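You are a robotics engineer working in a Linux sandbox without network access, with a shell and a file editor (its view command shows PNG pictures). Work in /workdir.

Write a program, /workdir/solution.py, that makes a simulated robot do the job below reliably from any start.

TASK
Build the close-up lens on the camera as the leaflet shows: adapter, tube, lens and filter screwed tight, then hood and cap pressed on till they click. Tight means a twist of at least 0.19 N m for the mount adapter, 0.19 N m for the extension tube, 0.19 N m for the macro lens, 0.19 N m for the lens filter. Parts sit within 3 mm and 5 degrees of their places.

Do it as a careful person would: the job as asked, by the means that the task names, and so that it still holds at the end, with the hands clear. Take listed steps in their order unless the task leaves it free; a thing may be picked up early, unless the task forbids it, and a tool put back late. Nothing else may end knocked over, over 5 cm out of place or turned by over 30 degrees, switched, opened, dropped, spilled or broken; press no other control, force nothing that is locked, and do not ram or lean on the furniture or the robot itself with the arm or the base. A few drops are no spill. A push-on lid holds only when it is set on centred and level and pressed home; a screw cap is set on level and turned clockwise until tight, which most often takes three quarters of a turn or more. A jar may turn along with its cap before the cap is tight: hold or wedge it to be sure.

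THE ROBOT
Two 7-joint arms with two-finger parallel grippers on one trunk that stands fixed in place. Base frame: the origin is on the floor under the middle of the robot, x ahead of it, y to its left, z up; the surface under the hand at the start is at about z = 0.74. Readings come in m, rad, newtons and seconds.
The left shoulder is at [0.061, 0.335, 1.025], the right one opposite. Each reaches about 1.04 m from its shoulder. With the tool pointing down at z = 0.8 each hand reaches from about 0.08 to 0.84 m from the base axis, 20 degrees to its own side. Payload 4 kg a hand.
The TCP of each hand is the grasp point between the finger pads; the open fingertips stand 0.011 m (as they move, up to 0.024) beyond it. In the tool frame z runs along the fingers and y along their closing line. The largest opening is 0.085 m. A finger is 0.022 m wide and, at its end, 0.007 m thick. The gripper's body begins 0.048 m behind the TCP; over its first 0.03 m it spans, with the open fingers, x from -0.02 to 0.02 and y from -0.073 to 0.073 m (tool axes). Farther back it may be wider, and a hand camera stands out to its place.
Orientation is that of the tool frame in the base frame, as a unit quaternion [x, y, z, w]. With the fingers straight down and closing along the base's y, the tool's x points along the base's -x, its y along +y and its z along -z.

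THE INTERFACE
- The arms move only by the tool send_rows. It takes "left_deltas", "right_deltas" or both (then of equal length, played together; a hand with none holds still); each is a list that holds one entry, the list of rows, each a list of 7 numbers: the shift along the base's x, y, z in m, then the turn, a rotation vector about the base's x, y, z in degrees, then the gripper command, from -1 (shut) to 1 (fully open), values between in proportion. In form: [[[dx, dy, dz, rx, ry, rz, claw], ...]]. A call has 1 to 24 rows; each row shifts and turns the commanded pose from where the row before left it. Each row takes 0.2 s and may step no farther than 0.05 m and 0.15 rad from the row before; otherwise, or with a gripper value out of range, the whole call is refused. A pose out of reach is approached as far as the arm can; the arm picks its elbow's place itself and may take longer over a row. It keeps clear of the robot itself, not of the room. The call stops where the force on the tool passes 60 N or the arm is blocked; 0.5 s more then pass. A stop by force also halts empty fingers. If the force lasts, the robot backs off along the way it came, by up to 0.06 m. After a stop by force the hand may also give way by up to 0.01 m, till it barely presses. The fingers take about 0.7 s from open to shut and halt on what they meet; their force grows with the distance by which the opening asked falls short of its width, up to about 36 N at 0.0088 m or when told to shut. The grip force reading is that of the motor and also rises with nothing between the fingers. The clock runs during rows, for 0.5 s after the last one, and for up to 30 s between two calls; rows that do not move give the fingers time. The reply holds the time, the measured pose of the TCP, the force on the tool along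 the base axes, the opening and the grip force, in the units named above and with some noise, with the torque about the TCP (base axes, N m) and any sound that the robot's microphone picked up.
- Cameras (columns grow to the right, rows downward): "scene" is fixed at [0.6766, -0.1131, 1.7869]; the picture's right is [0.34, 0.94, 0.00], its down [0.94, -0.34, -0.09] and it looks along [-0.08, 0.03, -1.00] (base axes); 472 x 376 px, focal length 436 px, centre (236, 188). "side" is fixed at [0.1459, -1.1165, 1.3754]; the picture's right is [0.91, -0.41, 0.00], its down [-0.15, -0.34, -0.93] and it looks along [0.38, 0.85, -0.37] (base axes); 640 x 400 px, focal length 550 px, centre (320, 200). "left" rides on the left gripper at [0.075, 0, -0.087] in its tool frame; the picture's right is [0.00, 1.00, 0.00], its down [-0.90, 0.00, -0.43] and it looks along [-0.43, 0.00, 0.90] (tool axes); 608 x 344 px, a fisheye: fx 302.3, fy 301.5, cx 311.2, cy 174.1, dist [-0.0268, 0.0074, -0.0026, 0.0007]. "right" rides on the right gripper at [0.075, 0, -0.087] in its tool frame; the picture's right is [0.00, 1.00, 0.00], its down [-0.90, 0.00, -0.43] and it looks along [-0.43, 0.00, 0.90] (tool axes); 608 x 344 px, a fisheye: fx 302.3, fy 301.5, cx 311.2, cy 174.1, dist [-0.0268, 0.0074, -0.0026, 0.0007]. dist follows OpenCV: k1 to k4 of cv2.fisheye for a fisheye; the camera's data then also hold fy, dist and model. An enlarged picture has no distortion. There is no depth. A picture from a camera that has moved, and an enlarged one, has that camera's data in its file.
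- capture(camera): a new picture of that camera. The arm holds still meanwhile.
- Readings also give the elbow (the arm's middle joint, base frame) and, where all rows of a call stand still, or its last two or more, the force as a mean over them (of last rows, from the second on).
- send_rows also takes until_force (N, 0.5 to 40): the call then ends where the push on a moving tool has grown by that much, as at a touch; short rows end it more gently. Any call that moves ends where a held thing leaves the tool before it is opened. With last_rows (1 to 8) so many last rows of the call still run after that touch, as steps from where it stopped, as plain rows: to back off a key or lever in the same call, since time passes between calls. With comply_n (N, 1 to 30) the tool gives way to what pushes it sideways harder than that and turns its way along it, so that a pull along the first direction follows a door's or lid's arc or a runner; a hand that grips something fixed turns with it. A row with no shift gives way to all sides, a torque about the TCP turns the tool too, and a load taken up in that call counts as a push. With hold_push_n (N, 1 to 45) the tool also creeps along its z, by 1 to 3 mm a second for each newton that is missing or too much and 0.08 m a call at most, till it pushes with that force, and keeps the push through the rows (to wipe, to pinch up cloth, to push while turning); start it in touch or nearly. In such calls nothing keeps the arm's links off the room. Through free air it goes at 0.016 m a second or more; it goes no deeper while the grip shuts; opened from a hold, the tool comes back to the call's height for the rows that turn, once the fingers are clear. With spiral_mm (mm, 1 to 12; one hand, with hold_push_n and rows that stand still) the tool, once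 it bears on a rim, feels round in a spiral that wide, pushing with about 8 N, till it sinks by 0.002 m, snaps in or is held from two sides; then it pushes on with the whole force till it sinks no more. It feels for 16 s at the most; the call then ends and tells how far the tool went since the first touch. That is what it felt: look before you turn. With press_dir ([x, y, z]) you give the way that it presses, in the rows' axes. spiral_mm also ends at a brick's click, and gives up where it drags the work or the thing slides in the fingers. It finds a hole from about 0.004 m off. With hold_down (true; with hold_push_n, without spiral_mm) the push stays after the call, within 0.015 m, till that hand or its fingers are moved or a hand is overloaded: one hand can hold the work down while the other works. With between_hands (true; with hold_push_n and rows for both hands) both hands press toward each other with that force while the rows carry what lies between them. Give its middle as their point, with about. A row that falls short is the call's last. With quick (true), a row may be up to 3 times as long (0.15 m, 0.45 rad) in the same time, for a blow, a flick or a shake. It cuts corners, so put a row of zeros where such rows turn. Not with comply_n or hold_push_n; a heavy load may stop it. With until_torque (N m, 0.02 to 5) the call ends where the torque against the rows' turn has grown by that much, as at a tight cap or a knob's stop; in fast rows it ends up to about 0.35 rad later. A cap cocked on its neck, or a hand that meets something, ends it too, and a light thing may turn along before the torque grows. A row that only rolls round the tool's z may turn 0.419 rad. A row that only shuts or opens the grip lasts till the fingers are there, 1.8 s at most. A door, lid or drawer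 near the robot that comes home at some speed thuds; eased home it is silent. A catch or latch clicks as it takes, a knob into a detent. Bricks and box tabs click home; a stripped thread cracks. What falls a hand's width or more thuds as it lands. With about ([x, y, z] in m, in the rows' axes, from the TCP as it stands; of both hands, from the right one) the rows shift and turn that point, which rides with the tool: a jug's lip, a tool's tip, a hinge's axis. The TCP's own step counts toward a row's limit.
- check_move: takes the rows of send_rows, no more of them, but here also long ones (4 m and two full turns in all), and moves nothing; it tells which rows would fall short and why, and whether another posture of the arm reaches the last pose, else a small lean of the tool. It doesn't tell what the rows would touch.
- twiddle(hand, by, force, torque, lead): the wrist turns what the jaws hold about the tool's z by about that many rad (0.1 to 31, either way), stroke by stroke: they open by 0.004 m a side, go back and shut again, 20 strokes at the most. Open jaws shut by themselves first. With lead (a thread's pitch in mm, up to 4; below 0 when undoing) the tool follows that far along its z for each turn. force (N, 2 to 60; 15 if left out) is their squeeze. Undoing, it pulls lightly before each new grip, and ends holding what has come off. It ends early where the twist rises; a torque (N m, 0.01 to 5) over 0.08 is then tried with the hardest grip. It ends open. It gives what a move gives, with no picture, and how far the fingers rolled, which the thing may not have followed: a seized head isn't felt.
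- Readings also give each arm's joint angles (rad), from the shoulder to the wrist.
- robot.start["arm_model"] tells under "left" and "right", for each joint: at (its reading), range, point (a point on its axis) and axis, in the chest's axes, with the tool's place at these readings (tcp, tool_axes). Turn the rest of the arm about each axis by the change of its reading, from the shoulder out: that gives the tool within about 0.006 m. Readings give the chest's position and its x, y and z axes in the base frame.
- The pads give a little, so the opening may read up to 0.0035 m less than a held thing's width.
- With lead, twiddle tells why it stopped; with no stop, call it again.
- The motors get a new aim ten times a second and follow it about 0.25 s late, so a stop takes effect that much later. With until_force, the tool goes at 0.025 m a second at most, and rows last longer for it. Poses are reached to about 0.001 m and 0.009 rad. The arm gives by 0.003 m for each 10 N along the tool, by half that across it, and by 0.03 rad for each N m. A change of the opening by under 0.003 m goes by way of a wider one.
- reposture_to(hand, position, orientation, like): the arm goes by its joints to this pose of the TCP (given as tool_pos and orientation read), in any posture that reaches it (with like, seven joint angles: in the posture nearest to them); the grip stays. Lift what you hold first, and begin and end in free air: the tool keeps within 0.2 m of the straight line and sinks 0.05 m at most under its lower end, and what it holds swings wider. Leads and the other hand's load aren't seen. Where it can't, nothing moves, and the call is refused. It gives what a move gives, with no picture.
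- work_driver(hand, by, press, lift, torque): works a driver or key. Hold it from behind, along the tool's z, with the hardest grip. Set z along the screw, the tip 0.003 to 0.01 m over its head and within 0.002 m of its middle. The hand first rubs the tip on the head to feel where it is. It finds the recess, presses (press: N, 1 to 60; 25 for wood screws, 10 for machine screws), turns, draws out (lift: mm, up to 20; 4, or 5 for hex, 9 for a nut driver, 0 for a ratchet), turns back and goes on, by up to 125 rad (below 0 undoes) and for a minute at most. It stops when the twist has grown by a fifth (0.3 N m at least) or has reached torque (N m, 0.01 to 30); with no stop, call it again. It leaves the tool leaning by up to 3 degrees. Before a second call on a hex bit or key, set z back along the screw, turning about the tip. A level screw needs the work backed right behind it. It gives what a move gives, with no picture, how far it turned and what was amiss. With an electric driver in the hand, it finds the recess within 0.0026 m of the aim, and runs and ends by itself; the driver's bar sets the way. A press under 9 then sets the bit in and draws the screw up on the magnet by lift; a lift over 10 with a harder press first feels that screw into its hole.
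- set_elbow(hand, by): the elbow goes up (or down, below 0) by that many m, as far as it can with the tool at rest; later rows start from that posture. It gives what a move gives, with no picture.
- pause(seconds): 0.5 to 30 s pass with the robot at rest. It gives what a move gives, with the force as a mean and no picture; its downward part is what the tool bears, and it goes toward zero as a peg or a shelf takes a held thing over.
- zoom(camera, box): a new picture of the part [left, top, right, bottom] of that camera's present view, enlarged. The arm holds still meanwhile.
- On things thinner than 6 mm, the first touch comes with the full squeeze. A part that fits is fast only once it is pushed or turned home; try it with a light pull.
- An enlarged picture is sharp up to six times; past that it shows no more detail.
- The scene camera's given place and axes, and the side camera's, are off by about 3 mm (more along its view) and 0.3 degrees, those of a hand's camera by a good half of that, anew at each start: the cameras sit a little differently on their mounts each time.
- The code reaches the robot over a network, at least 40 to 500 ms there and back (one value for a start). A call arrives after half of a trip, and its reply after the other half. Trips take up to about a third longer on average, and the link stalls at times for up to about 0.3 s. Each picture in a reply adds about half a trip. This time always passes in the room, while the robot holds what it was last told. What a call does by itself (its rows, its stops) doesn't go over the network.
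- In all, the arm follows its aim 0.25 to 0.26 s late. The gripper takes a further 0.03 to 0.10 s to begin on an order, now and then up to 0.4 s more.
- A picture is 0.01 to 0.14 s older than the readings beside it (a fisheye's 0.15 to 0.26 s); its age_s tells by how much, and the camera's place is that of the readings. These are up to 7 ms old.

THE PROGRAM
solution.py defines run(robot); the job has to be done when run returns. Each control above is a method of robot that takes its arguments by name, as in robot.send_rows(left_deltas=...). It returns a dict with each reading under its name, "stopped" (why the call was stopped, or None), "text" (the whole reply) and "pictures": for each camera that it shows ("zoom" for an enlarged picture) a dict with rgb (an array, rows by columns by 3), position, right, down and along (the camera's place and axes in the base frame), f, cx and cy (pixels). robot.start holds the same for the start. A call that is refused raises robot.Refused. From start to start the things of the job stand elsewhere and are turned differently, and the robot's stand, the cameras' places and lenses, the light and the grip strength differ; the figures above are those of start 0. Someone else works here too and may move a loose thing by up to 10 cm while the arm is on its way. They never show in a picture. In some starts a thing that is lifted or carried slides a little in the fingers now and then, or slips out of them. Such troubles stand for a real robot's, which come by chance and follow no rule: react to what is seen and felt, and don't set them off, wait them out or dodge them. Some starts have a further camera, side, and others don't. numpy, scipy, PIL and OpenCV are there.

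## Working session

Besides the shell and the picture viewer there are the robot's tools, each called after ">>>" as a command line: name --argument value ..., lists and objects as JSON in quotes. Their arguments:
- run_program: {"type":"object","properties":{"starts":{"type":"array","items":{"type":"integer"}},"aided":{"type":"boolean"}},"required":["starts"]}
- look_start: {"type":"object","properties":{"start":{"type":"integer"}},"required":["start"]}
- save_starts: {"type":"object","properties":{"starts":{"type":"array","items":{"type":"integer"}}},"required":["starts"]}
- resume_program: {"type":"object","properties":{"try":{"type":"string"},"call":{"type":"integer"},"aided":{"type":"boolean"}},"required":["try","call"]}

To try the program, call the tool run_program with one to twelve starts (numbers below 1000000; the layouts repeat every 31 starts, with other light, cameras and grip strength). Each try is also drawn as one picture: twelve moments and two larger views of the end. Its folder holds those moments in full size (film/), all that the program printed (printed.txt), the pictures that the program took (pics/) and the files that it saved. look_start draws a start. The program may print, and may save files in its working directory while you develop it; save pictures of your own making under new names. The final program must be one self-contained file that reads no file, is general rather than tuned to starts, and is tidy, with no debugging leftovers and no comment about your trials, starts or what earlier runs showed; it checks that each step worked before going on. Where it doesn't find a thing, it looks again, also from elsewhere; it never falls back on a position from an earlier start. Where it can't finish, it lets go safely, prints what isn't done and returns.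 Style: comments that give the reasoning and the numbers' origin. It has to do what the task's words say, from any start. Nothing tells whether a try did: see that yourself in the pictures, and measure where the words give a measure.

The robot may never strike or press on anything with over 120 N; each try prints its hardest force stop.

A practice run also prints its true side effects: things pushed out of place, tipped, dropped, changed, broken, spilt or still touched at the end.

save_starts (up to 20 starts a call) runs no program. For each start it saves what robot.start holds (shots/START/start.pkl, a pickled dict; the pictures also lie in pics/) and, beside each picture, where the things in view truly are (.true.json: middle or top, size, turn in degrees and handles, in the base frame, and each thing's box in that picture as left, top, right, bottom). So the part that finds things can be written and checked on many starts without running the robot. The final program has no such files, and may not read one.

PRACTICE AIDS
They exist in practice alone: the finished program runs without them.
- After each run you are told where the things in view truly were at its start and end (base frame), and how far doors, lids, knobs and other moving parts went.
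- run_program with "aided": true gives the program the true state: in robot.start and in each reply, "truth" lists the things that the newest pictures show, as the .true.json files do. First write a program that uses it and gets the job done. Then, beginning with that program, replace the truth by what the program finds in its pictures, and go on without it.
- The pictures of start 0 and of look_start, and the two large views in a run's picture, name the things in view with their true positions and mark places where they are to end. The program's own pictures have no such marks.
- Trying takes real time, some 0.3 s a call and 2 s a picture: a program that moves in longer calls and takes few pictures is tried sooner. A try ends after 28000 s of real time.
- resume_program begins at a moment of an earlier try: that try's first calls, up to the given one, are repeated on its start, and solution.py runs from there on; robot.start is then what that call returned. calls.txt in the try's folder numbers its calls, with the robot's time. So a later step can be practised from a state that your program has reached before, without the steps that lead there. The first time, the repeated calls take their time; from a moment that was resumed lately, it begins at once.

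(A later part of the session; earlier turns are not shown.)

>>> run_program --starts '[0,17,9,13,26,3,4,62,22,1,2]' --aided true

```text
start 0: the program ran to its end; ended at 1186 s after 392 calls; force stops 0; side effects: none; picture: runs/015_start0/film.png
truly, at the start (base frame, m): mount adapter middle [0.541, -0.14, 0.76], turned 50.0 degrees; extension tube middle [0.654, 0.175, 0.767], turned 81.0 degrees; macro lens middle [0.669, -0.253, 0.782], turned -80.0 degrees; lens filter middle [0.573, 0.04, 0.757], turned 89.0 degrees; lens hood middle [0.758, -0.077, 0.766], turned 85.0 degrees; hood cap middle [0.75, -0.16, 0.758], turned 86.0 degrees; studio camera middle [0.659, -0.058, 0.775], turned -90.0 degrees; lens parts board middle [0.65, -0.07, 0.761], turned -90.0 degrees
truly, at the end (base frame, m): mount adapter middle [0.646, -0.069, 0.801], turned -101.0 degrees; extension tube middle [0.646, -0.069, 0.822], turned 3.0 degrees; macro lens middle [0.646, -0.069, 0.865], turned -161.0 degrees; lens filter middle [0.646, -0.069, 0.899], turned -51.0 degrees; lens hood middle [0.646, -0.069, 0.916], turned 55.0 degrees; hood cap middle [0.646, -0.069, 0.934], turned 76.0 degrees; yellow t-shirt middle [0.635, 0.51, 0.774]
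The mount adapter is on.
Setback: the extension tube is no longer where it was
The extension tube is on.
The macro lens is on.
The lens filter is on.
The lens hood is on.
The hood cap is on.

start 17: the program ran to its end; ended at 1672 s after 645 calls; force stops 0; side effects: macro cover is still touched; picture: runs/015_start17/film.png
truly, at the start (base frame, m): mount adapter middle [0.652, -0.317, 0.76], turned -4.0 degrees; extension tube middle [0.519, 0.121, 0.764], turned -117.0 degrees; macro lens middle [0.728, -0.17, 0.782], turned 152.0 degrees; lens filter middle [0.637, 0.105, 0.757], turned 104.0 degrees; lens hood middle [0.8, 0.175, 0.755], turned 41.0 degrees; hood cap middle [0.578, -0.324, 0.757], turned 0.0 degrees; studio camera middle [0.659, -0.008, 0.775], turned -90.0 degrees; lens parts board middle [0.65, -0.02, 0.761], turned -90.0 degrees
truly, at the end (base frame, m): mount adapter middle [0.646, -0.02, 0.801], turned -95.0 degrees; extension tube middle [0.646, -0.02, 0.822], turned -162.0 degrees; macro lens middle [0.646, -0.02, 0.865], turned -157.0 degrees; lens filter middle [0.646, -0.02, 0.899], turned 164.0 degrees; lens hood middle [0.35, -0.452, 1.041], turned 113.0 degrees; hood cap middle [0.35, -0.45, 1.059], turned 139.0 degrees; yellow t-shirt middle [0.635, 0.56, 0.774]; red t-shirt middle [0.644, -0.589, 0.774]
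The mount adapter is on.
The extension tube is on.
The macro lens is on.
Setback: the left hand met something
The lens filter is on.
The lens hood is on.
Setback: the hood cap is not all the way down
Setback: the hood cap has not clicked in
Setback: the lens hood is not to be seen at its place
Setback: the lens hood is not to be seen at its place
Setback: the lens hood is not to be seen at its place
Setback: the lens hood is not to be seen at its place
Setback: the lens hood is not to be seen at its place
Setback: the lens hood is not to be seen at its place
Setback: the lens hood is not to be seen at its place
Setback: the lens hood is not to be seen at its place
Setback: the lens hood is not to be seen at its place
Setback: the lens hood is not to be seen at its place
Setback: the lens hood is not to be seen at its place
Stopped: too many setbacks. Not done: hood cap
Setback: the right hand met something
Setback: the right hand met something
Setback: the right hand met something

start 9: the program ran to its end; ended at 1076 s after 378 calls; force stops 0; side effects: none; picture: runs/015_start9/film.png
truly, at the start (base frame, m): mount adapter middle [0.484, -0.16, 0.76], turned -104.0 degrees; extension tube middle [0.518, 0.194, 0.763], turned -130.0 degrees; macro lens middle [0.775, -0.172, 0.776], turned 96.0 degrees; lens filter middle [0.646, -0.002, 0.757], turned -179.0 degrees; lens hood middle [0.647, 0.13, 0.766], turned -12.0 degrees; hood cap middle [0.732, -0.327, 0.754], turned 99.0 degrees; studio camera middle [0.609, -0.108, 0.775], turned -90.0 degrees; lens parts board middle [0.6, -0.12, 0.761], turned -90.0 degrees
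truly, at the end (base frame, m): mount adapter middle [0.596, -0.12, 0.801], turned 146.0 degrees; extension tube middle [0.596, -0.12, 0.822], turned 163.0 degrees; macro lens middle [0.596, -0.12, 0.865], turned -158.0 degrees; lens filter middle [0.596, -0.12, 0.899], turned 81.0 degrees; lens hood middle [0.596, -0.12, 0.916], turned 28.0 degrees; hood cap middle [0.596, -0.12, 0.934], turned 89.0 degrees; yellow t-shirt middle [0.585, 0.459, 0.774]
The mount adapter is on.
The extension tube is on.
The macro lens is on.
Setback: the lens filter has not come tight: the grip shut on nothing
The lens filter is on.
The lens hood is on.
The hood cap is on.

start 13: the program ran to its end; ended at 1069 s after 378 calls; force stops 0; side effects: none; picture: runs/015_start13/film.png
truly, at the start (base frame, m): mount adapter middle [0.47, -0.229, 0.757], turned -119.0 degrees; extension tube middle [0.469, 0.033, 0.764], turned -147.0 degrees; macro lens middle [0.772, 0.028, 0.776], turned 78.0 degrees; lens filter middle [0.521, -0.142, 0.757], turned 9.0 degrees; lens hood middle [0.529, 0.231, 0.766], turned 50.0 degrees; hood cap middle [0.745, -0.181, 0.75], turned -108.0 degrees; studio camera middle [0.609, -0.008, 0.775], turned -90.0 degrees; lens parts board middle [0.6, -0.02, 0.761], turned -90.0 degrees; yellow t-shirt middle [0.585, 0.559, 0.774]
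truly, at the end (base frame, m): mount adapter middle [0.596, -0.02, 0.801], turned 108.0 degrees; extension tube middle [0.596, -0.02, 0.822], turned 30.0 degrees; macro lens middle [0.596, -0.02, 0.865], turned -36.0 degrees; lens filter middle [0.596, -0.02, 0.899], turned 32.0 degrees; lens hood middle [0.596, -0.02, 0.916], turned 31.0 degrees; hood cap middle [0.596, -0.02, 0.934], turned -107.0 degrees; yellow t-shirt middle [0.585, 0.559, 0.774]; red t-shirt middle [0.594, -0.589, 0.774]
The mount adapter is on.
The extension tube is on.
The macro lens is on.
The lens filter is on.
The lens hood is on.
The hood cap is on.

start 26: the program ran to its end; ended at 1610 s after 624 calls; force stops 0; side effects: macro cover is still touched; picture: runs/015_start26/film.png
truly, at the start (base frame, m): mount adapter middle [0.524, -0.125, 0.758], turned -81.0 degrees; extension tube middle [0.782, 0.338, 0.763], turned 31.0 degrees; macro lens middle [0.803, -0.107, 0.767], turned -116.0 degrees; lens filter middle [0.511, 0.279, 0.752], turned -149.0 degrees; lens hood middle [0.55, 0.162, 0.766], turned 51.0 degrees; hood cap middle [0.638, -0.041, 0.758], turned 49.0 degrees; studio camera middle [0.659, 0.142, 0.775], turned -90.0 degrees; lens parts board middle [0.65, 0.13, 0.761], turned -90.0 degrees
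truly, at the end (base frame, m): mount adapter middle [0.646, 0.131, 0.801], turned 103.0 degrees; extension tube middle [0.646, 0.131, 0.822], turned -80.0 degrees; macro lens middle [0.646, 0.131, 0.865], turned 54.0 degrees; lens filter middle [0.646, 0.131, 0.899], turned 80.0 degrees; lens hood middle [0.349, 0.448, 1.04], turned -41.0 degrees; hood cap middle [0.349, 0.448, 1.058], turned -53.0 degrees; red t-shirt middle [0.644, -0.439, 0.774]
The mount adapter is on.
The extension tube is on.
The macro lens is on.
The lens filter is on.
The lens hood is on.
Setback: the hood cap has not clicked in
Setback: the lens hood is not to be seen at its place
Setback: the lens hood is not to be seen at its place
Setback: the lens hood is not to be seen at its place
Setback: the lens hood is not to be seen at its place
Setback: the lens hood is not to be seen at its place
Setback: the lens hood is not to be seen at its place
Setback: the lens hood is not to be seen at its place
Setback: the lens hood is not to be seen at its place
Setback: the lens hood is not to be seen at its place
Setback: the lens hood is not to be seen at its place
Setback: the lens hood is not to be seen at its place
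Setback: the lens hood is not to be seen at its place
Stopped: too many setbacks. Not done: hood cap
Setback: the left hand met something
Setback: the left hand met something
Setback: the left hand met something

start 3: the program ran to its end; ended at 1188 s after 380 calls; force stops 0; side effects: none; picture: runs/015_start3/film.png
truly, at the start (base frame, m): mount adapter middle [0.72, -0.228, 0.76], turned 134.0 degrees; extension tube middle [0.57, 0.149, 0.764], turned 56.0 degrees; macro lens middle [0.846, -0.062, 0.774], turned 14.0 degrees; lens filter middle [0.52, -0.035, 0.746], turned -58.0 degrees; lens hood middle [0.698, 0.028, 0.766], turned 173.0 degrees; hood cap middle [0.721, -0.357, 0.758], turned -68.0 degrees; studio camera middle [0.709, -0.108, 0.775], turned -90.0 degrees; lens parts board middle [0.7, -0.12, 0.761], turned -90.0 degrees
truly, at the end (base frame, m): mount adapter middle [0.696, -0.12, 0.801], turned -72.0 degrees; extension tube middle [0.696, -0.12, 0.822], turned 172.0 degrees; macro lens middle [0.696, -0.12, 0.865], turned 63.0 degrees; lens filter middle [0.696, -0.12, 0.899], turned -17.0 degrees; lens hood middle [0.696, -0.12, 0.916], turned 154.0 degrees; hood cap middle [0.696, -0.12, 0.934], turned -128.0 degrees
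Setback: the mount adapter is no longer where it was
The mount adapter is on.
The extension tube is on.
The macro lens is on.
The lens filter is on.
The lens hood is on.
The hood cap is on.

start 4: the program ran to its end; ended at 156 s after 69 calls; force stops 0; side effects: none; picture: runs/015_start4/film.png
truly, at the start (base frame, m): mount adapter middle [0.692, -0.163, 0.76], turned 43.0 degrees; extension tube middle [0.744, 0.302, 0.767], turned -116.0 degrees; macro lens middle [0.58, -0.159, 0.782], turned -103.0 degrees; lens filter middle [0.573, 0.01, 0.757], turned 32.0 degrees; lens hood middle [0.564, 0.129, 0.766], turned -63.0 degrees; hood cap middle [0.683, 0.02, 0.758], turned 132.0 degrees; studio camera middle [0.659, 0.142, 0.775], turned -90.0 degrees; lens parts board middle [0.65, 0.13, 0.761], turned -90.0 degrees; red t-shirt middle [0.644, -0.44, 0.774]
truly, at the end (base frame, m): mount adapter middle [0.692, -0.163, 0.76], turned 43.0 degrees; extension tube middle [0.744, 0.302, 0.767], turned -116.0 degrees; macro lens middle [0.58, -0.159, 0.782], turned -103.0 degrees; lens filter middle [0.573, 0.01, 0.757], turned 32.0 degrees; lens hood middle [0.564, 0.129, 0.766], turned -63.0 degrees; hood cap middle [0.683, 0.02, 0.758], turned 132.0 degrees; red t-shirt middle [0.644, -0.44, 0.774]
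Stopped: the mount adapter is threaded on a post of the board's handle and cannot come off. Not done: mount adapter, extension tube, macro lens, lens filter, lens hood, hood cap

start 62: the program ran to its end; ended at 1214 s after 467 calls; force stops 0; side effects: none; picture: runs/015_start62/film.png
truly, at the start (base frame, m): mount adapter middle [0.541, -0.14, 0.76], turned 50.0 degrees; extension tube middle [0.654, 0.175, 0.767], turned 81.0 degrees; macro lens middle [0.669, -0.253, 0.782], turned -80.0 degrees; lens filter middle [0.573, 0.04, 0.757], turned 89.0 degrees; lens hood middle [0.758, -0.077, 0.766], turned 85.0 degrees; hood cap middle [0.75, -0.16, 0.758], turned 86.0 degrees; studio camera middle [0.659, -0.058, 0.775], turned -90.0 degrees; lens parts board middle [0.65, -0.07, 0.761], turned -90.0 degrees
truly, at the end (base frame, m): mount adapter middle [0.646, -0.069, 0.801], turned 15.0 degrees; extension tube middle [0.646, -0.069, 0.822], turned 125.0 degrees; macro lens middle [0.646, -0.069, 0.865], turned -155.0 degrees; lens filter middle [0.646, -0.069, 0.899], turned -136.0 degrees; lens hood middle [0.646, -0.069, 0.916], turned 56.0 degrees; hood cap middle [0.646, -0.069, 0.934], turned 56.0 degrees; yellow t-shirt middle [0.635, 0.51, 0.774]
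The mount adapter is on.
Setback: the extension tube slipped out of the left hand
The extension tube is on.
The macro lens is on.
Setback: the lens filter slipped out of the right hand
Setback: the lens filter is not squarely between the fingers
The lens filter is on.
The lens hood is on.
The hood cap is on.

start 22: the program ran to its end; ended at 1071 s after 367 calls; force stops 0; side effects: none; picture: runs/015_start22/film.png
truly, at the start (base frame, m): mount adapter middle [0.449, -0.228, 0.749], turned 13.0 degrees; extension tube middle [0.529, 0.082, 0.767], turned -6.0 degrees; macro lens middle [0.764, -0.13, 0.774], turned -116.0 degrees; lens filter middle [0.602, -0.31, 0.757], turned -174.0 degrees; lens hood middle [0.653, 0.005, 0.766], turned -159.0 degrees; hood cap middle [0.506, -0.114, 0.758], turned -47.0 degrees; studio camera middle [0.609, -0.108, 0.775], turned -90.0 degrees; lens parts board middle [0.6, -0.12, 0.761], turned -90.0 degrees
truly, at the end (base frame, m): mount adapter middle [0.596, -0.119, 0.801], turned 2.0 degrees; extension tube middle [0.596, -0.119, 0.822], turned -156.0 degrees; macro lens middle [0.596, -0.119, 0.865], turned -50.0 degrees; lens filter middle [0.596, -0.119, 0.899], turned 66.0 degrees; lens hood middle [0.596, -0.119, 0.916], turned 161.0 degrees; hood cap middle [0.596, -0.119, 0.934], turned 143.0 degrees; yellow t-shirt middle [0.585, 0.459, 0.774]
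The mount adapter is on.
The extension tube is on.
The macro lens is on.
The lens filter is on.
The lens hood is on.
The hood cap is on.

start 1: the program ran to its end; ended at 1293 s after 501 calls; force stops 0; side effects: none; picture: runs/015_start1/film.png
truly, at the start (base frame, m): mount adapter middle [0.751, -0.221, 0.76], turned -90.0 degrees; extension tube middle [0.636, -0.256, 0.767], turned 137.0 degrees; macro lens middle [0.76, -0.075, 0.782], turned -151.0 degrees; lens filter middle [0.55, -0.045, 0.757], turned 23.0 degrees; lens hood middle [0.633, 0.109, 0.766], turned -172.0 degrees; hood cap middle [0.563, -0.424, 0.757], turned 154.0 degrees; yellow t-shirt middle [0.635, 0.46, 0.774]; studio camera middle [0.659, -0.108, 0.775], turned -90.0 degrees; lens parts board middle [0.65, -0.12, 0.761], turned -90.0 degrees
truly, at the end (base frame, m): mount adapter middle [0.412, 0.0, 0.749], turned 151.0 degrees; extension tube middle [0.453, -0.162, 0.756], turned -172.0 degrees; macro lens middle [0.456, 0.161, 0.771], turned 47.0 degrees; lens filter middle [0.448, -0.077, 0.746], turned 78.0 degrees; lens hood middle [0.455, 0.079, 0.755], turned 28.0 degrees; hood cap middle [0.408, 0.235, 0.747], turned -30.0 degrees; yellow t-shirt middle [0.635, 0.46, 0.774]
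harness filter the lens filter is not squarely between the fingers
harness cap the hood cap is not squarely between the fingers

start 2: the program ran to its end; ended at 1758 s after 816 calls; force stops 0; side effects: none; picture: runs/015_start2/film.png
truly, at the start (base frame, m): mount adapter middle [0.451, 0.087, 0.749], turned 122.0 degrees; extension tube middle [0.715, -0.004, 0.767], turned -126.0 degrees; macro lens middle [0.559, -0.059, 0.782], turned -50.0 degrees; lens filter middle [0.728, 0.28, 0.755], turned -89.0 degrees; lens hood middle [0.732, 0.084, 0.763], turned -93.0 degrees; hood cap middle [0.715, -0.102, 0.758], turned 100.0 degrees; studio camera middle [0.609, 0.092, 0.775], turned -90.0 degrees; lens parts board middle [0.6, 0.08, 0.761], turned -90.0 degrees
truly, at the end (base frame, m): mount adapter middle [0.452, 0.109, 0.749], turned 132.0 degrees; extension tube middle [0.36, -0.16, 0.756], turned -16.0 degrees; macro lens middle [0.348, 0.036, 0.767], turned -32.0 degrees; lens filter middle [0.404, 0.24, 0.746], turned 153.0 degrees; lens hood middle [0.403, -0.242, 0.755], turned -22.0 degrees; hood cap middle [0.404, -0.078, 0.747], turned 41.0 degrees; red t-shirt middle [0.594, -0.489, 0.774]; yellow t-shirt middle [0.585, 0.659, 0.774]
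harness filter stopped in row 20 (left hand): the arm was blocked (upper arm on something outside); the commanded pose is now the measured one
Setback: there is nowhere to put the lens filter
Setback: stopped in row 3 (left hand): the arm was blocked (upper arm on something outside); the commanded pose is now the measured one
Setback: there is nowhere to put the lens filter
harness lens the left hand met something
Setback: the lens filter is not squarely between the fingers
Setback: the right hand met something
Setback: stopped in row 4 (left hand): the arm was blocked (upper arm on something outside); the commanded pose is now the measured one
harness tube no way found for the arm
Setback: the right hand met something
Stopped: the mount adapter is nowhere to be seen. Not done: mount adapter, extension tube, macro lens, lens filter, lens hood, hood cap
```

```bash
cd /workdir; for s in 17 26; do echo == $s; awk '/> set_down.*93[0-9]\.[0-9] tilt/{c++} c>=1' runs/015_start$s/log.txt | grep -v "go_to\|= settle\|= search\|> inspect\|= inspect\|> approach\|= approach\|straddle"| cut -c1-250 | sed 's/ j \[[^]]*\]//; s/stopped in row.*by as much as *w*/TOUCH/' | head -62; done
```

```text
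== 17
1130.2    > set_down  St(right c1.2 p[645 -20 957] tilt14 roll56 o74) (645.2 -20.4 934.6 tilt 0.0 az 0)
1134.8       . r 8 {'until_force': 5} [646.3 -19.7 979.6] t13.9 F [-0.3  0.2 -0.2] Mz 0.00 w55.1 d [-0.1 -0.2  0.3] 
1136.5       . r 4 {'until_force': 5} [645.6 -20.8 965.3] t14.1 F [0.3 0.  0.3] Mz 0.00 w55.1 d [-0.8 -1.3  0. ] 
1139.8       . r 15 {'until_force': 3} [646.4 -19.3 957.5] t14.5 F [ 0.  -0.4  0.4] Mz 0.00 w55.1 d [0.  0.2 4.2] TOUCH
1141.2       . r 1  [646.5 -19.3 957.4] t14.5 F [ 0.   0.5 -0.7] Mz 0.03 w74.3 d [ 0.1  0.  -0.1] 
1143.0       . r 4 {'until_force': 5} [646.3 -19.4 972.7] t14.5 F [0.9 0.  0.4] Mz 0.00 w74.3 d [-0.2 -0.2  0.2] 
1143.0  > locate  cap
1147.4       . r 13  [ 632.4  -28.2 1058.6] t7.0 F [-0.2  0.2 -0.7] Mz 0.00 w84.7 d [ 0.4 -0.9  0.2] 
1154.0       . r 24  [ 632.4  -27.5 1058.9] t7.2 F [-0.5 -0.4 -0.8] Mz 0.01 w84.7 d [ 0.4 -0.2  0.5] 
1155.4       . r 3  [ 633.6  -28.3 1059.3] t7.0 F [ 0.3 -0.1  0.9] Mz -0.03 w84.7 d [ 1.5 -1.   0.8] 
1155.4    = fit cap (645.7 -20.1 934.7 tilt 0.4 az -161) [pic104, pic105] 0.0015 3 -> ((645.7 -20.1 934.7 tilt 0.4 az -160) 0.844) TRUE [646 -20 935] tilt 0 
1155.4  = locate -> (645.7 -20.1 934.7 tilt 0.4 az -160) TRUE [646 -20 935] tilt 0 3s
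1155.4  > fasten  cap (645.7 -20.1 934.7 tilt 0.4 az -160)
1163.5       . r 22  [645.4 -21.6 995.4] t0.0 F [0.  0.4 0.4] Mz -0.02 w70.2 d [-0.3 -1.5  1. ] 
1163.5     = fit cap (645.7 -20.1 934.7 tilt 0.4 az -160) [pic106] [0.002, 0.002, 0.0003] 1 -> ((645.7 -20.1 934.9 tilt 0.4 az -142) 0.9048) TRUE [646 -20 935] tilt 0 
1166.8       . r 7 {'until_force': 5} [645.9 -21.4 955.6] t0.0 F [-0.4 -0.3  0.2] Mz -0.02 w70.2 d [ 0.2 -1.3  1. ] 
1166.8     = fit cap (645.7 -20.1 934.9 tilt 0.4 az -142) [pic107] [0.002, 0.002, 0.0003] 1 -> ((645.6 -20.3 934.7 tilt 0.4 az -135) 0.9007) TRUE [646 -20 935] tilt 0 
1168.8       . r 3 {'until_force': 5} [646.5 -20.3 954.7] t0.0 F [1.  0.1 0.4] Mz 0.02 w70.2 d [ 0.9 -0.   0.3] 
1168.8   > press  right cap (645.7 -20.1 934.7 tilt 0.4 az -160)
1170.7      . r 1  [646.2 -20.  955.1] t0.1 F [-0.8 -0.3  2.1] Mz 0.01 w55.5 d [0.3 0.3 0.6] 
1172.7      . r 6 {'hold_push_n': 12} [645.4 -19.9 953.6] t0.5 F [-0.4  1.1 10.8] Mz 0.00 w55.5 d [-0.5  0.3 -1. ]  heard=snap
1174.3     . r 1  [645.1 -20.1 953.5] t0.5 F [ 1.1 -0.5  0.3] Mz 0.01 w70.5 d [-0.3 -0.2 -0.1]  heard=pop
1176.1     . r 4 {'until_force': 5} [644.9 -21.1 960.4] t0.1 F [-0.7  0.2  0.4] Mz -0.03 w70.5 d [-0.4 -1.1 -8.2] 
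1176.1   > locate  cap
1179.0        . r 7  [ 632.2  -27.  1058.6] t7.1 F [0.1 0.5 0.3] Mz -0.01 w85.3 d [-0.   0.2  0.3] 
1185.7        . r 24  [ 633.3  -25.8 1057.6] t7.1 F [-0.4  0.3 -0.5] Mz -0.04 w85.3 d [ 1.1  1.4 -0.7] 
1187.2        . r 3  [ 633.4  -26.1 1058.8] t7.5 F [ 0.4 -0.2  0.5] Mz 0.01 w85.3 d [0.9 0.8 0.7] 
1187.2     = fit cap (644.8 -20.7 933.7 tilt 0.2 az -145) [pic108, pic109] 0.0015 3 -> ((644.9 -20.7 933.7 tilt 0.1 az -126) 0.8508) TRUE [645 -20 933] tilt 0 
1187.2   = locate -> (644.9 -20.7 933.7 tilt 0.1 az -126) TRUE [645 -20 933] tilt 0 2s
1187.2  ! fasten Setback('the hood cap is not all the way down')
1187.2  > recover 
1187.2  > locate  cap
1191.9       . r 5  [ 632.3  -27.4 1057.6] t6.8 F [-0.5  0.8  0. ] Mz 0.01 w85.3 d [0.9 0.4 0.3] 
1198.6       . r 24  [ 632.3  -26.4 1057.5] t7.2 F [ 0.3 -0.7  0.7] Mz -0.01 w85.3 d [0.8 1.4 0.2] 
1200.0       . r 3  [ 632.8  -27.  1057.3] t6.8 F [ 0.   0.9 -0.3] Mz 0.00 w85.3 d [ 1.1  0.5 -0. ] 
1200.0    = fit cap (644.6 -20.6 933.6 tilt 0.3 az -99) [pic110, pic111] 0.0015 3 -> ((644.7 -20.6 933.6 tilt 0.4 az -121) 0.8383) TRUE [645 -20 933] tilt 0 
1200.0  = locate -> (644.7 -20.6 933.6 tilt 0.4 az -121) TRUE [645 -20 933] tilt 0 3s
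1200.0  > fasten  cap (644.7 -20.6 933.6 tilt 0.4 az -121)
1205.7       . r 10  [645.8 -21.  993.6] t0.3 F [ 0.7 -0.2 -0.6] Mz 0.01 w70.1 d [ 1.1 -0.4  0.3] 
1205.7     = fit cap (644.7 -20.6 933.6 tilt 0.4 az -121) [pic112] [0.002, 0.002, 0.0003] 1 -> ((644.8 -20.7 933.7 tilt 0.5 az -137) 0.9103) TRUE [645 -20 933] tilt 0 
1209.1       . r 7 {'until_force': 5} [645.2 -20.8 954.6] t0.3 F [-1.   0.2  0.3] Mz 0.00 w70.1 d [ 0.4 -0.1  1.3] 
1209.1     = fit cap (644.8 -20.7 933.7 tilt 0.5 az -137) [pic113] [0.002, 0.002, 0.0003] 1 -> ((645.2 -20.9 933.7 tilt 0.6 az -88) 0.9053) TRUE [645 -20 933] tilt 0 
1211.1       . r 3 {'until_force': 5} [645.3 -20.8 954.6] t0.3 F [ 0.4 -0.1  0.6] Mz 0.01 w70.1 d [0.1 0.1 1.3] 
1211.1   > press  right cap (644.7 -20.6 933.6 tilt 0.4 az -121)
1212.8      . r 1  [645.2 -20.7 955. ] t0.3 F [-0.9  0.   2.2] Mz -0.01 w55.5 d [-0.   0.2  1.3] 
1214.8      . r 6 {'hold_push_n': 12} [645.2 -20.6 954.9] t0.4 F [-1.1 -1.5 11.5] Mz 0.03 w55.5 d [-0.   0.2  0.9] 
1216.8      . r 6 {'hold_push_n': 18} [645.4 -20.4 954.8] t0.6 F [-2.6 -1.5 17.8] Mz -0.01 w55.5 d [ 0.2  0.2 -0.1] 
1218.9      . r 6 {'hold_push_n': 24} [645.6 -20.3 954.8] t0.9 F [-4.  -3.6 24.4] Mz 0.03 w55.5 d [0.2 0.1 0. ] 
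1218.9   ! press Setback('the hood cap has not clicked in')
1220.5     . r 1  [646.2 -19.7 953.8] t0.9 F [ 0.1 -1.1  0.6] Mz 0.01 w70.6 d [ 0.6  0.6 -1. ] 
1220.5  ! fasten Setback('the hood cap has not clicked in')
1220.5  > recover 
1220.5  > locate  cap
1223.3       . r 7  [ 632.3  -28.6 1040.5] t6.6 F [ 0.2  0.2 -0.6] Mz -0.01 w85.5 d [  1.   -0.9 -16.7] 
1229.9       . r 24  [ 630.9  -28.3 1057.5] t7.3 F [-0.3  1.  -0.2] Mz 0.03 w85.5 d [-0.4 -0.6  0.3] 
1229.9    = fit cap (645.8 -20.4 933.6 tilt 0.3 az -141) [pic114, pic115] 0.0015 3 -> ((645.8 -20.4 933.6 tilt 0.3 az -142) 0.8465) TRUE [646 -20 933] tilt 0 
1229.9  = locate -> (645.8 -20.4 933.6 tilt 0.3 az -142) TRUE [646 -20 933] tilt 0 2s
1229.9  > pick_up  cap (645.8 -20.4 933.6 tilt 0.3 az -142)
1229.9   = pickups  [left, right] cap (645.8 -20.4 933.6 tilt 0.3 az -142)  [0.454 0.   ] [] -> [40: St(right c4.6 p[644 -22 955] tilt7 roll178 o74)] TRUE [646 -20 933] tilt 0 
1239.2      . r 19  [ 644.3  -22.2 1019.4] t7.3 F [-0.3 -0.2 -0.3] Mz 0.03 w74.3 d [ 0.6 -0.5 -0.7] 
1239.2    = fit cap (645.8 -20.4 933.6 tilt 0.3 az -142) [pic116] [0.002, 0.002, 0.0003] 1 -> ((645.9 -20.5 933.7 tilt 0.8 az -152) 0.9027) TRUE [646 -20 933] tilt 0 
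1243.5      . r 9 {'until_force': 5} [643.8 -22.6 955.3] t7.3 F [ 0.6  0.4 -0.2] Mz 0.00 w74.3 d [ 0.1 -0.9  0.1] 
== 26
1130.4    > set_down  St(left c1.5 p[646 132 954] tilt0 roll59 o74) (646.2 130.8 934.6 tilt 0.0 az 0)
1134.4       . l 8 {'until_force': 5} [645.  131.5 974.2] t0.6 F [-0.2 -0.6 -0.3] Mz -0.03 w55.3 d [-0.6  0.1 -1.2] 
1136.0       . l 4 {'until_force': 5} [645.3 131.  961.2] t0.6 F [-0.3 -1.   0.5] Mz 0.02 w55.3 d [-0.3 -0.4 -0.2] 
1139.0       . l 14 {'until_force': 3} [646.1 130.8 953.5] t0.7 F [-0.2 -0.2  1.1] Mz 0.02 w55.3 d [ 0.5 -0.6  4.1] TOUCH
1140.1       . l 1  [646.1 130.7 953.4] t0.7 F [-0.6 -0.1  0.1] Mz 0.01 w74.3 d [ 0.  -0.1 -0.1] 
1141.8       . l 4 {'until_force': 5} [645.5 130.9 968.2] t0.7 F [-0.6 -0.1  0. ] Mz 0.01 w74.3 d [-0.5  0.  -0.3] 
1141.8  > locate  cap
1145.5       . l 11  [ 632.9  134.1 1058.3] t7.2 F [ 0.   0.  -0.5] Mz 0.01 w84.6 d [ 0.5 -1.   0.1] 
1151.7       . l 24  [ 633.1  134.6 1058.5] t7.1 F [0.2 0.7 0.1] Mz -0.06 w84.6 d [ 0.7 -0.5  0.3] 
1152.9       . l 3  [ 633.   134.3 1058.6] t7.1 F [ 0.5 -0.1 -0.4] Mz 0.01 w84.6 d [ 0.4 -0.7  0.3] 
1152.9    = fit cap (646.2 130.5 935.8 tilt 0.2 az 17) [pic94, pic95] 0.0015 3 -> ((646.2 130.5 935.8 tilt 0.5 az 12) 0.8646) TRUE [646 131 935] tilt 0 
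1152.9  = locate -> (646.2 130.5 935.8 tilt 0.5 az 12) TRUE [646 131 935] tilt 0 2s
1152.9  > fasten  cap (646.2 130.5 935.8 tilt 0.5 az 12)
1160.4       . l 21  [646.6 129.9 995.5] t0.3 F [-0.4 -0.2 -0.6] Mz 0.05 w70.1 d [ 0.4 -0.6  0.1] 
1160.4     = fit cap (646.2 130.5 935.8 tilt 0.5 az 12) [pic96] [0.002, 0.002, 0.0003] 1 -> ((646.1 130.5 934.9 tilt 0.3 az 154) 0.8896) TRUE [646 131 935] tilt 0 
1163.6       . l 7 {'until_force': 5} [646.1 130.1 955. ] t0.3 F [-0.7 -0.4  0.4] Mz 0.00 w70.1 d [ 0.  -0.4  0.4] 
1163.6     = fit cap (646.1 130.5 934.9 tilt 0.3 az 154) [pic97] [0.002, 0.002, 0.0003] 1 -> ((646.3 130.6 934.8 tilt 0.1 az -134) 0.9082) TRUE [646 131 935] tilt 0 
1163.6   > press  left cap (646.2 130.5 935.8 tilt 0.5 az 12)
1165.8      . l 1  [646.2 130.2 955.3] t0.3 F [0.1 0.7 2.2] Mz -0.02 w56.0 d [ 0.1 -0.2  0.6] 
1167.7      . l 6 {'hold_push_n': 12} [646.7 130.2 953.6] t0.2 F [-1.7  1.9 12.4] Mz 0.00 w56.0 d [ 0.6 -0.2 -1.2]  heard=snap, pop
1169.5      . l 6 {'hold_push_n': 18} [646.8 130.1 953.6] t0.4 F [-2.9  1.4 16.8] Mz -0.02 w56.0 d [ 0.1 -0.1  0. ] 
1171.4      . l 6 {'hold_push_n': 24} [646.9 130.  953.5] t0.6 F [-5.1  2.6 23.4] Mz 0.00 w56.0 d [ 0.1 -0.1 -0.1] 
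1171.4   ! press Setback('the hood cap has not clicked in')
1173.3     . l 1  [646.6 130.1 953.6] t0.6 F [-0.3  0.5 -0.4] Mz -0.02 w70.1 d [-0.3  0.1  0.1] 
1173.3  ! fasten Setback('the hood cap has not clicked in')
1173.3  > recover 
1173.3  > locate  cap
1176.4       . l 8  [ 631.1  135.3 1043.5] t6.4 F [-0.3  0.   0.5] Mz -0.01 w85.4 d [ -0.7  -0.1 -15.8] 
1182.7       . l 24  [ 631.4  134.3 1058.7] t7.3 F [-0.7 -0.6  0.3] Mz 0.02 w85.4 d [-0.4 -1.1 -0.6] 
1183.7       . l 2  [ 631.4  134.2 1059.1] t7.2 F [-1.1 -0.4  0. ] Mz 0.01 w85.4 d [-0.3 -0.9 -0.1] 
1183.7    = fit cap (646.5 130.9 934.2 tilt 0.2 az -55) [pic98, pic99] 0.0015 3 -> ((646.5 130.9 934.2 tilt 0.3 az -41) 0.8802) TRUE [646 131 934] tilt 0 
1183.7  = locate -> (646.5 130.9 934.2 tilt 0.3 az -41) TRUE [646 131 934] tilt 0 3s
1183.7  > pick_up  cap (646.5 130.9 934.2 tilt 0.3 az -41)
1183.7   = pickups  [left, right] cap (646.5 130.9 934.2 tilt 0.3 az -41)  [0.455 0.   ] [] -> [16: St(left c2.9 p[647 131 956] tilt0 roll169 o74)] TRUE [646 131 934] tilt 0 
1193.3      . l 21  [ 645.7  130.5 1020.5] t0.4 F [0.4 0.1 0.2] Mz -0.01 w74.2 d [-0.8 -0.2 -0.4] 
1193.3    = fit cap (646.5 130.9 934.2 tilt 0.3 az -41) [pic100] [0.002, 0.002, 0.0003] 1 -> ((646.5 130.6 934.0 tilt 0.4 az 133) 0.8948) TRUE [646 131 934] tilt 0 
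1197.3      . l 9 {'until_force': 5} [644.9 130.7 956.1] t0.4 F [ 1.   0.1 -1. ] Mz -0.01 w74.0 d [-1.7  0.2  0.5] 
1197.3    = fit cap (646.5 130.6 934.0 tilt 0.4 az 133) [pic101] [0.002, 0.002, 0.0003] 1 -> ((646.4 130.7 933.7 tilt 0.2 az 180) 0.8967) TRUE [646 131 934] tilt 0 
1199.0      . l 3 {'until_force': 5} [645.7 130.6 954.6] t0.4 F [ 0.2 -0.2  0.6] Mz 0.01 w74.0 d [-0.8  0.  -0.8] 
1200.8     . l 1  [645.7 130.7 954.9] t0.4 F [ 0.6  0.1 -1.6] Mz 0.01 w55.8 d [-0.6  0.1 -0.3] 
1202.7     . l 4 {'until_force': 5} [644.5 131.3 973.4] t0.4 F [0.1 0.  0.9] Mz 0.00 w55.8 d [-1.6  0.7 -1.7] 
1204.4     . l 5  [ 644.8  130.9 1020.2] t0.4 F [ 0.8  0.4 -0.3] Mz -0.01 w55.8 d [-0.9  0.2  0.5] 
1204.4  > deliver  left
1204.4   > measure_grip  left
1204.4    = fit cap (645.5 130.9 999.0 tilt 0.1 az -159) [pic102] 0.002 4 -> ((645.1 130.8 998.6 tilt 0.2 az -143) 0.759) TRUE [645 131 999] tilt 0 
1204.4   = measure_grip -> True  
1204.4   = deliveries  left cap (0.4 -0.2 21.6 tilt 179.4 az 110) [0.455 0.   ]  -> (0.02857 stack (646.2 130.8 934.6 tilt 0.0 az 0) [29: St(left c0.0 p[646 131 956] tilt1 roll198 o74)]) TRUE [645 131 999] tilt 0 
1207.9      . l 7  [ 619.1  197.3 1021.8] t0.8 F [0.4 0.8 0.1] Mz -0.01 w55.8 d [0.5 0.4 0.6] 
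1207.9   > set_in  St(left c0.0 p[646 131 956] tilt1 roll198 o74)
1207.9    > measure_grip  left
1207.9     = fit cap (619.3 197.2 1000.2 tilt 0.3 az 31) [pic103] 0.002 4 -> ((619.2 197.0 1000.2 tilt 0.4 az 35) 0.7717) TRUE [ 619  197 1000] tilt 0 
1207.9    = measure_grip -> True  
1207.9    = best_fit hood [(646.2 130.8 915.8 tilt 0.0 az 0)] [pic104] [0.002, 0.002, 0.0004] 0.5 -> ((646.4 132.0 915.6 tilt 1.1 az 53) 0.291) TRUE [619 197 983] tilt 0 
1207.9    > find_stack_anew 
1212.8       . l 15  [ 350.1  450.4 1081.8] t0.3 F [ 0.4 -0.1 -0.5] Mz 0.00 w55.8 d [0.1 0.4 1.8] 
1218.2        . r 19  [ 611.   105.1 1025.5] t20.9 F [ 0.5  0.5 -0.8] Mz 0.01 w85.2 d [-0.4  0.5 -0.5] 
1224.3        . r 24  [ 609.9  104.6 1025.9] t20.8 F [0.7 0.3 0.4] Mz 0.00 w85.2 d [-1.5  0.  -0.1] 
1224.3     = best_fit hood [(632.6 118.7 915.8 tilt 0.0 az 0)..25] [pic106, pic107] [0.003, 0.003, 0.001] 0.5 -> ((645.7 132.3 916.8 tilt 0.5 az -112) 0.2435) TRUE [ 351  450 1043] tilt 1 4s
1224.3    ! find_stack_anew Setback('the lens hood is not to be seen at its place')
1224.3   ! set_in Setback('the lens hood is not to be seen at its place')
1224.3  ! deliver Setback('the lens hood is not to be seen at its place')
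1224.3  > recover 
```

```bash
cd /workdir && for s in 0 9 13 3 62 22 17 26; do echo == $s; grep -h "heard\|hold_push" runs/015_start$s/log.txt | cut -c1-250 | sed 's/ j \[[^]]*\]//; s/stopped in row.*by as much as *w*/TOUCH/'; grep -h "> fasten  \(hood\|cap\)" runs/015_start$s/log.txt; done
```

```text
== 0
1066.7       . r 14 {'until_force': 3} [644.2 -69.7 930.3] t7.5 F [-0.1 -0.2  0.3] Mz 0.01 w53.1 d [ 0.1 -0.1  2.4] TOUCHheard=snap
1161.2      . r 6 {'hold_push_n': 12} [647.3 -68.5 953.2] t0.4 F [-2.1 -1.1 11.1] Mz -0.01 w55.1 d [ 0.5  0.1 -1.2]  heard=snap
1081.9  > fasten  hood (646.5 -68.8 915.4 tilt 0.2 az -31)
1144.9  > fasten  cap (646.6 -68.8 934.2 tilt 0.4 az 154)
== 9
 962.1       . l 15 {'until_force': 3} [ 595.4 -119.3  934.1] t13.9 F [ 0.1 -1.3 -0.4] Mz -0.01 w54.1 d [-0.1 -0.1  2.4] TOUCHheard=snap
1054.2      . r 6 {'hold_push_n': 12} [ 596.8 -118.9  953.6] t0.3 F [-2.6 -1.1 11.2] Mz -0.01 w55.6 d [ 0.1 -0.  -1. ]  heard=snap
 980.4  > fasten  hood (597.1 -119.9 917.0 tilt 0.6 az 60)
1041.5  > fasten  cap (597.0 -118.6 934.8 tilt 0.1 az -82)
== 13
 957.3       . l 14 {'until_force': 3} [596.  -19.5 930.4] t0.8 F [-1.1 -0.3  0.8] Mz -0.01 w54.0 d [-0.3 -0.4  2. ] TOUCHheard=snap
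1047.5      . r 6 {'hold_push_n': 12} [595.7 -20.  953.8] t0.6 F [-0.8 -0.5 11.2] Mz -0.03 w55.9 d [ 0.7  0.3 -1.1]  heard=snap
 974.2  > fasten  hood (595.2 -19.9 915.8 tilt 0.2 az 157)
1034.7  > fasten  cap (595.0 -20.2 935.6 tilt 0.6 az 56)
== 3
1057.0       . r 15 {'until_force': 3} [ 695.1 -120.2  930.1] t6.8 F [ 0.8 -0.8  0.2] Mz 0.03 w53.3 d [ 0.4 -0.6  2.9] TOUCHheard=snap
1163.1      . r 6 {'hold_push_n': 12} [ 696.7 -119.7  951.9] t0.7 F [-1.1  1.  10.4] Mz 0.00 w55.0 d [-0.3  0.3 -2.1]  heard=snap
1073.2  > fasten  hood (696.4 -119.6 915.7 tilt 0.4 az -147)
1145.6  > fasten  cap (696.5 -119.9 935.0 tilt 0.1 az -138)
== 62
1107.9       . r 14 {'until_force': 3} [642.1 -69.6 929.7] t7.2 F [ 0.6 -0.2  0.5] Mz 0.00 w52.9 d [-0.4 -0.2  2.7] TOUCHheard=snap
1193.6      . r 6 {'hold_push_n': 12} [645.7 -69.4 953.2] t0.2 F [-3.  -0.3 11.5] Mz 0.01 w55.4 d [ 0.4  0.  -1.2]  heard=snap
1121.6  > fasten  hood (644.5 -69.1 915.0 tilt 0.5 az -51)
1180.4  > fasten  cap (644.9 -69.6 934.9 tilt 0.3 az 82)
== 22
 949.4       . r 15 {'until_force': 3} [ 596.3 -119.7  930.1] t0.5 F [0.5 1.2 0.1] Mz -0.01 w53.8 d [0.1 0.1 2.5] TOUCHheard=snap
1047.8      . r 6 {'hold_push_n': 12} [ 596.6 -118.2  954.4] t0.5 F [-1.3 -2.8 10.6] Mz -0.03 w55.2 d [ 1.6  0.  -0.7]  heard=snap
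 963.9  > fasten  hood (594.8 -118.2 915.7 tilt 0.5 az -89)
1034.2  > fasten  cap (594.7 -118.1 934.4 tilt 0.6 az 19)
== 17
1068.7       . l 15 {'until_force': 3} [641.  -20.1 933.5] t14.6 F [ 0.7 -0.8  0. ] Mz -0.02 w53.4 d [ 0.3 -0.3  2.8] TOUCHheard=snap
1172.7      . r 6 {'hold_push_n': 12} [645.4 -19.9 953.6] t0.5 F [-0.4  1.1 10.8] Mz 0.00 w55.5 d [-0.5  0.3 -1. ]  heard=snap
1174.3     . r 1  [645.1 -20.1 953.5] t0.5 F [ 1.1 -0.5  0.3] Mz 0.01 w70.5 d [-0.3 -0.2 -0.1]  heard=pop
1214.8      . r 6 {'hold_push_n': 12} [645.2 -20.6 954.9] t0.4 F [-1.1 -1.5 11.5] Mz 0.03 w55.5 d [-0.   0.2  0.9] 
1216.8      . r 6 {'hold_push_n': 18} [645.4 -20.4 954.8] t0.6 F [-2.6 -1.5 17.8] Mz -0.01 w55.5 d [ 0.2  0.2 -0.1] 
1218.9      . r 6 {'hold_push_n': 24} [645.6 -20.3 954.8] t0.9 F [-4.  -3.6 24.4] Mz 0.03 w55.5 d [0.2 0.1 0. ] 
1089.1  > fasten  hood (645.6 -20.6 915.5 tilt 0.3 az -116)
1155.4  > fasten  cap (645.7 -20.1 934.7 tilt 0.4 az -160)
1200.0  > fasten  cap (644.7 -20.6 933.6 tilt 0.4 az -121)
== 26
1064.4       . l 15 {'until_force': 3} [644.9 131.3 931. ] t0.6 F [-1.1 -0.2 -0.9] Mz 0.04 w53.8 d [ 0.3 -0.1  2.2] TOUCHheard=snap
1167.7      . l 6 {'hold_push_n': 12} [646.7 130.2 953.6] t0.2 F [-1.7  1.9 12.4] Mz 0.00 w56.0 d [ 0.6 -0.2 -1.2]  heard=snap, pop
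1169.5      . l 6 {'hold_push_n': 18} [646.8 130.1 953.6] t0.4 F [-2.9  1.4 16.8] Mz -0.02 w56.0 d [ 0.1 -0.1  0. ] 
1171.4      . l 6 {'hold_push_n': 24} [646.9 130.  953.5] t0.6 F [-5.1  2.6 23.4] Mz 0.00 w56.0 d [ 0.1 -0.1 -0.1] 
1078.9  > fasten  hood (646.0 130.9 916.6 tilt 0.2 az 146)
1152.9  > fasten  cap (646.2 130.5 935.8 tilt 0.5 az 12)
```

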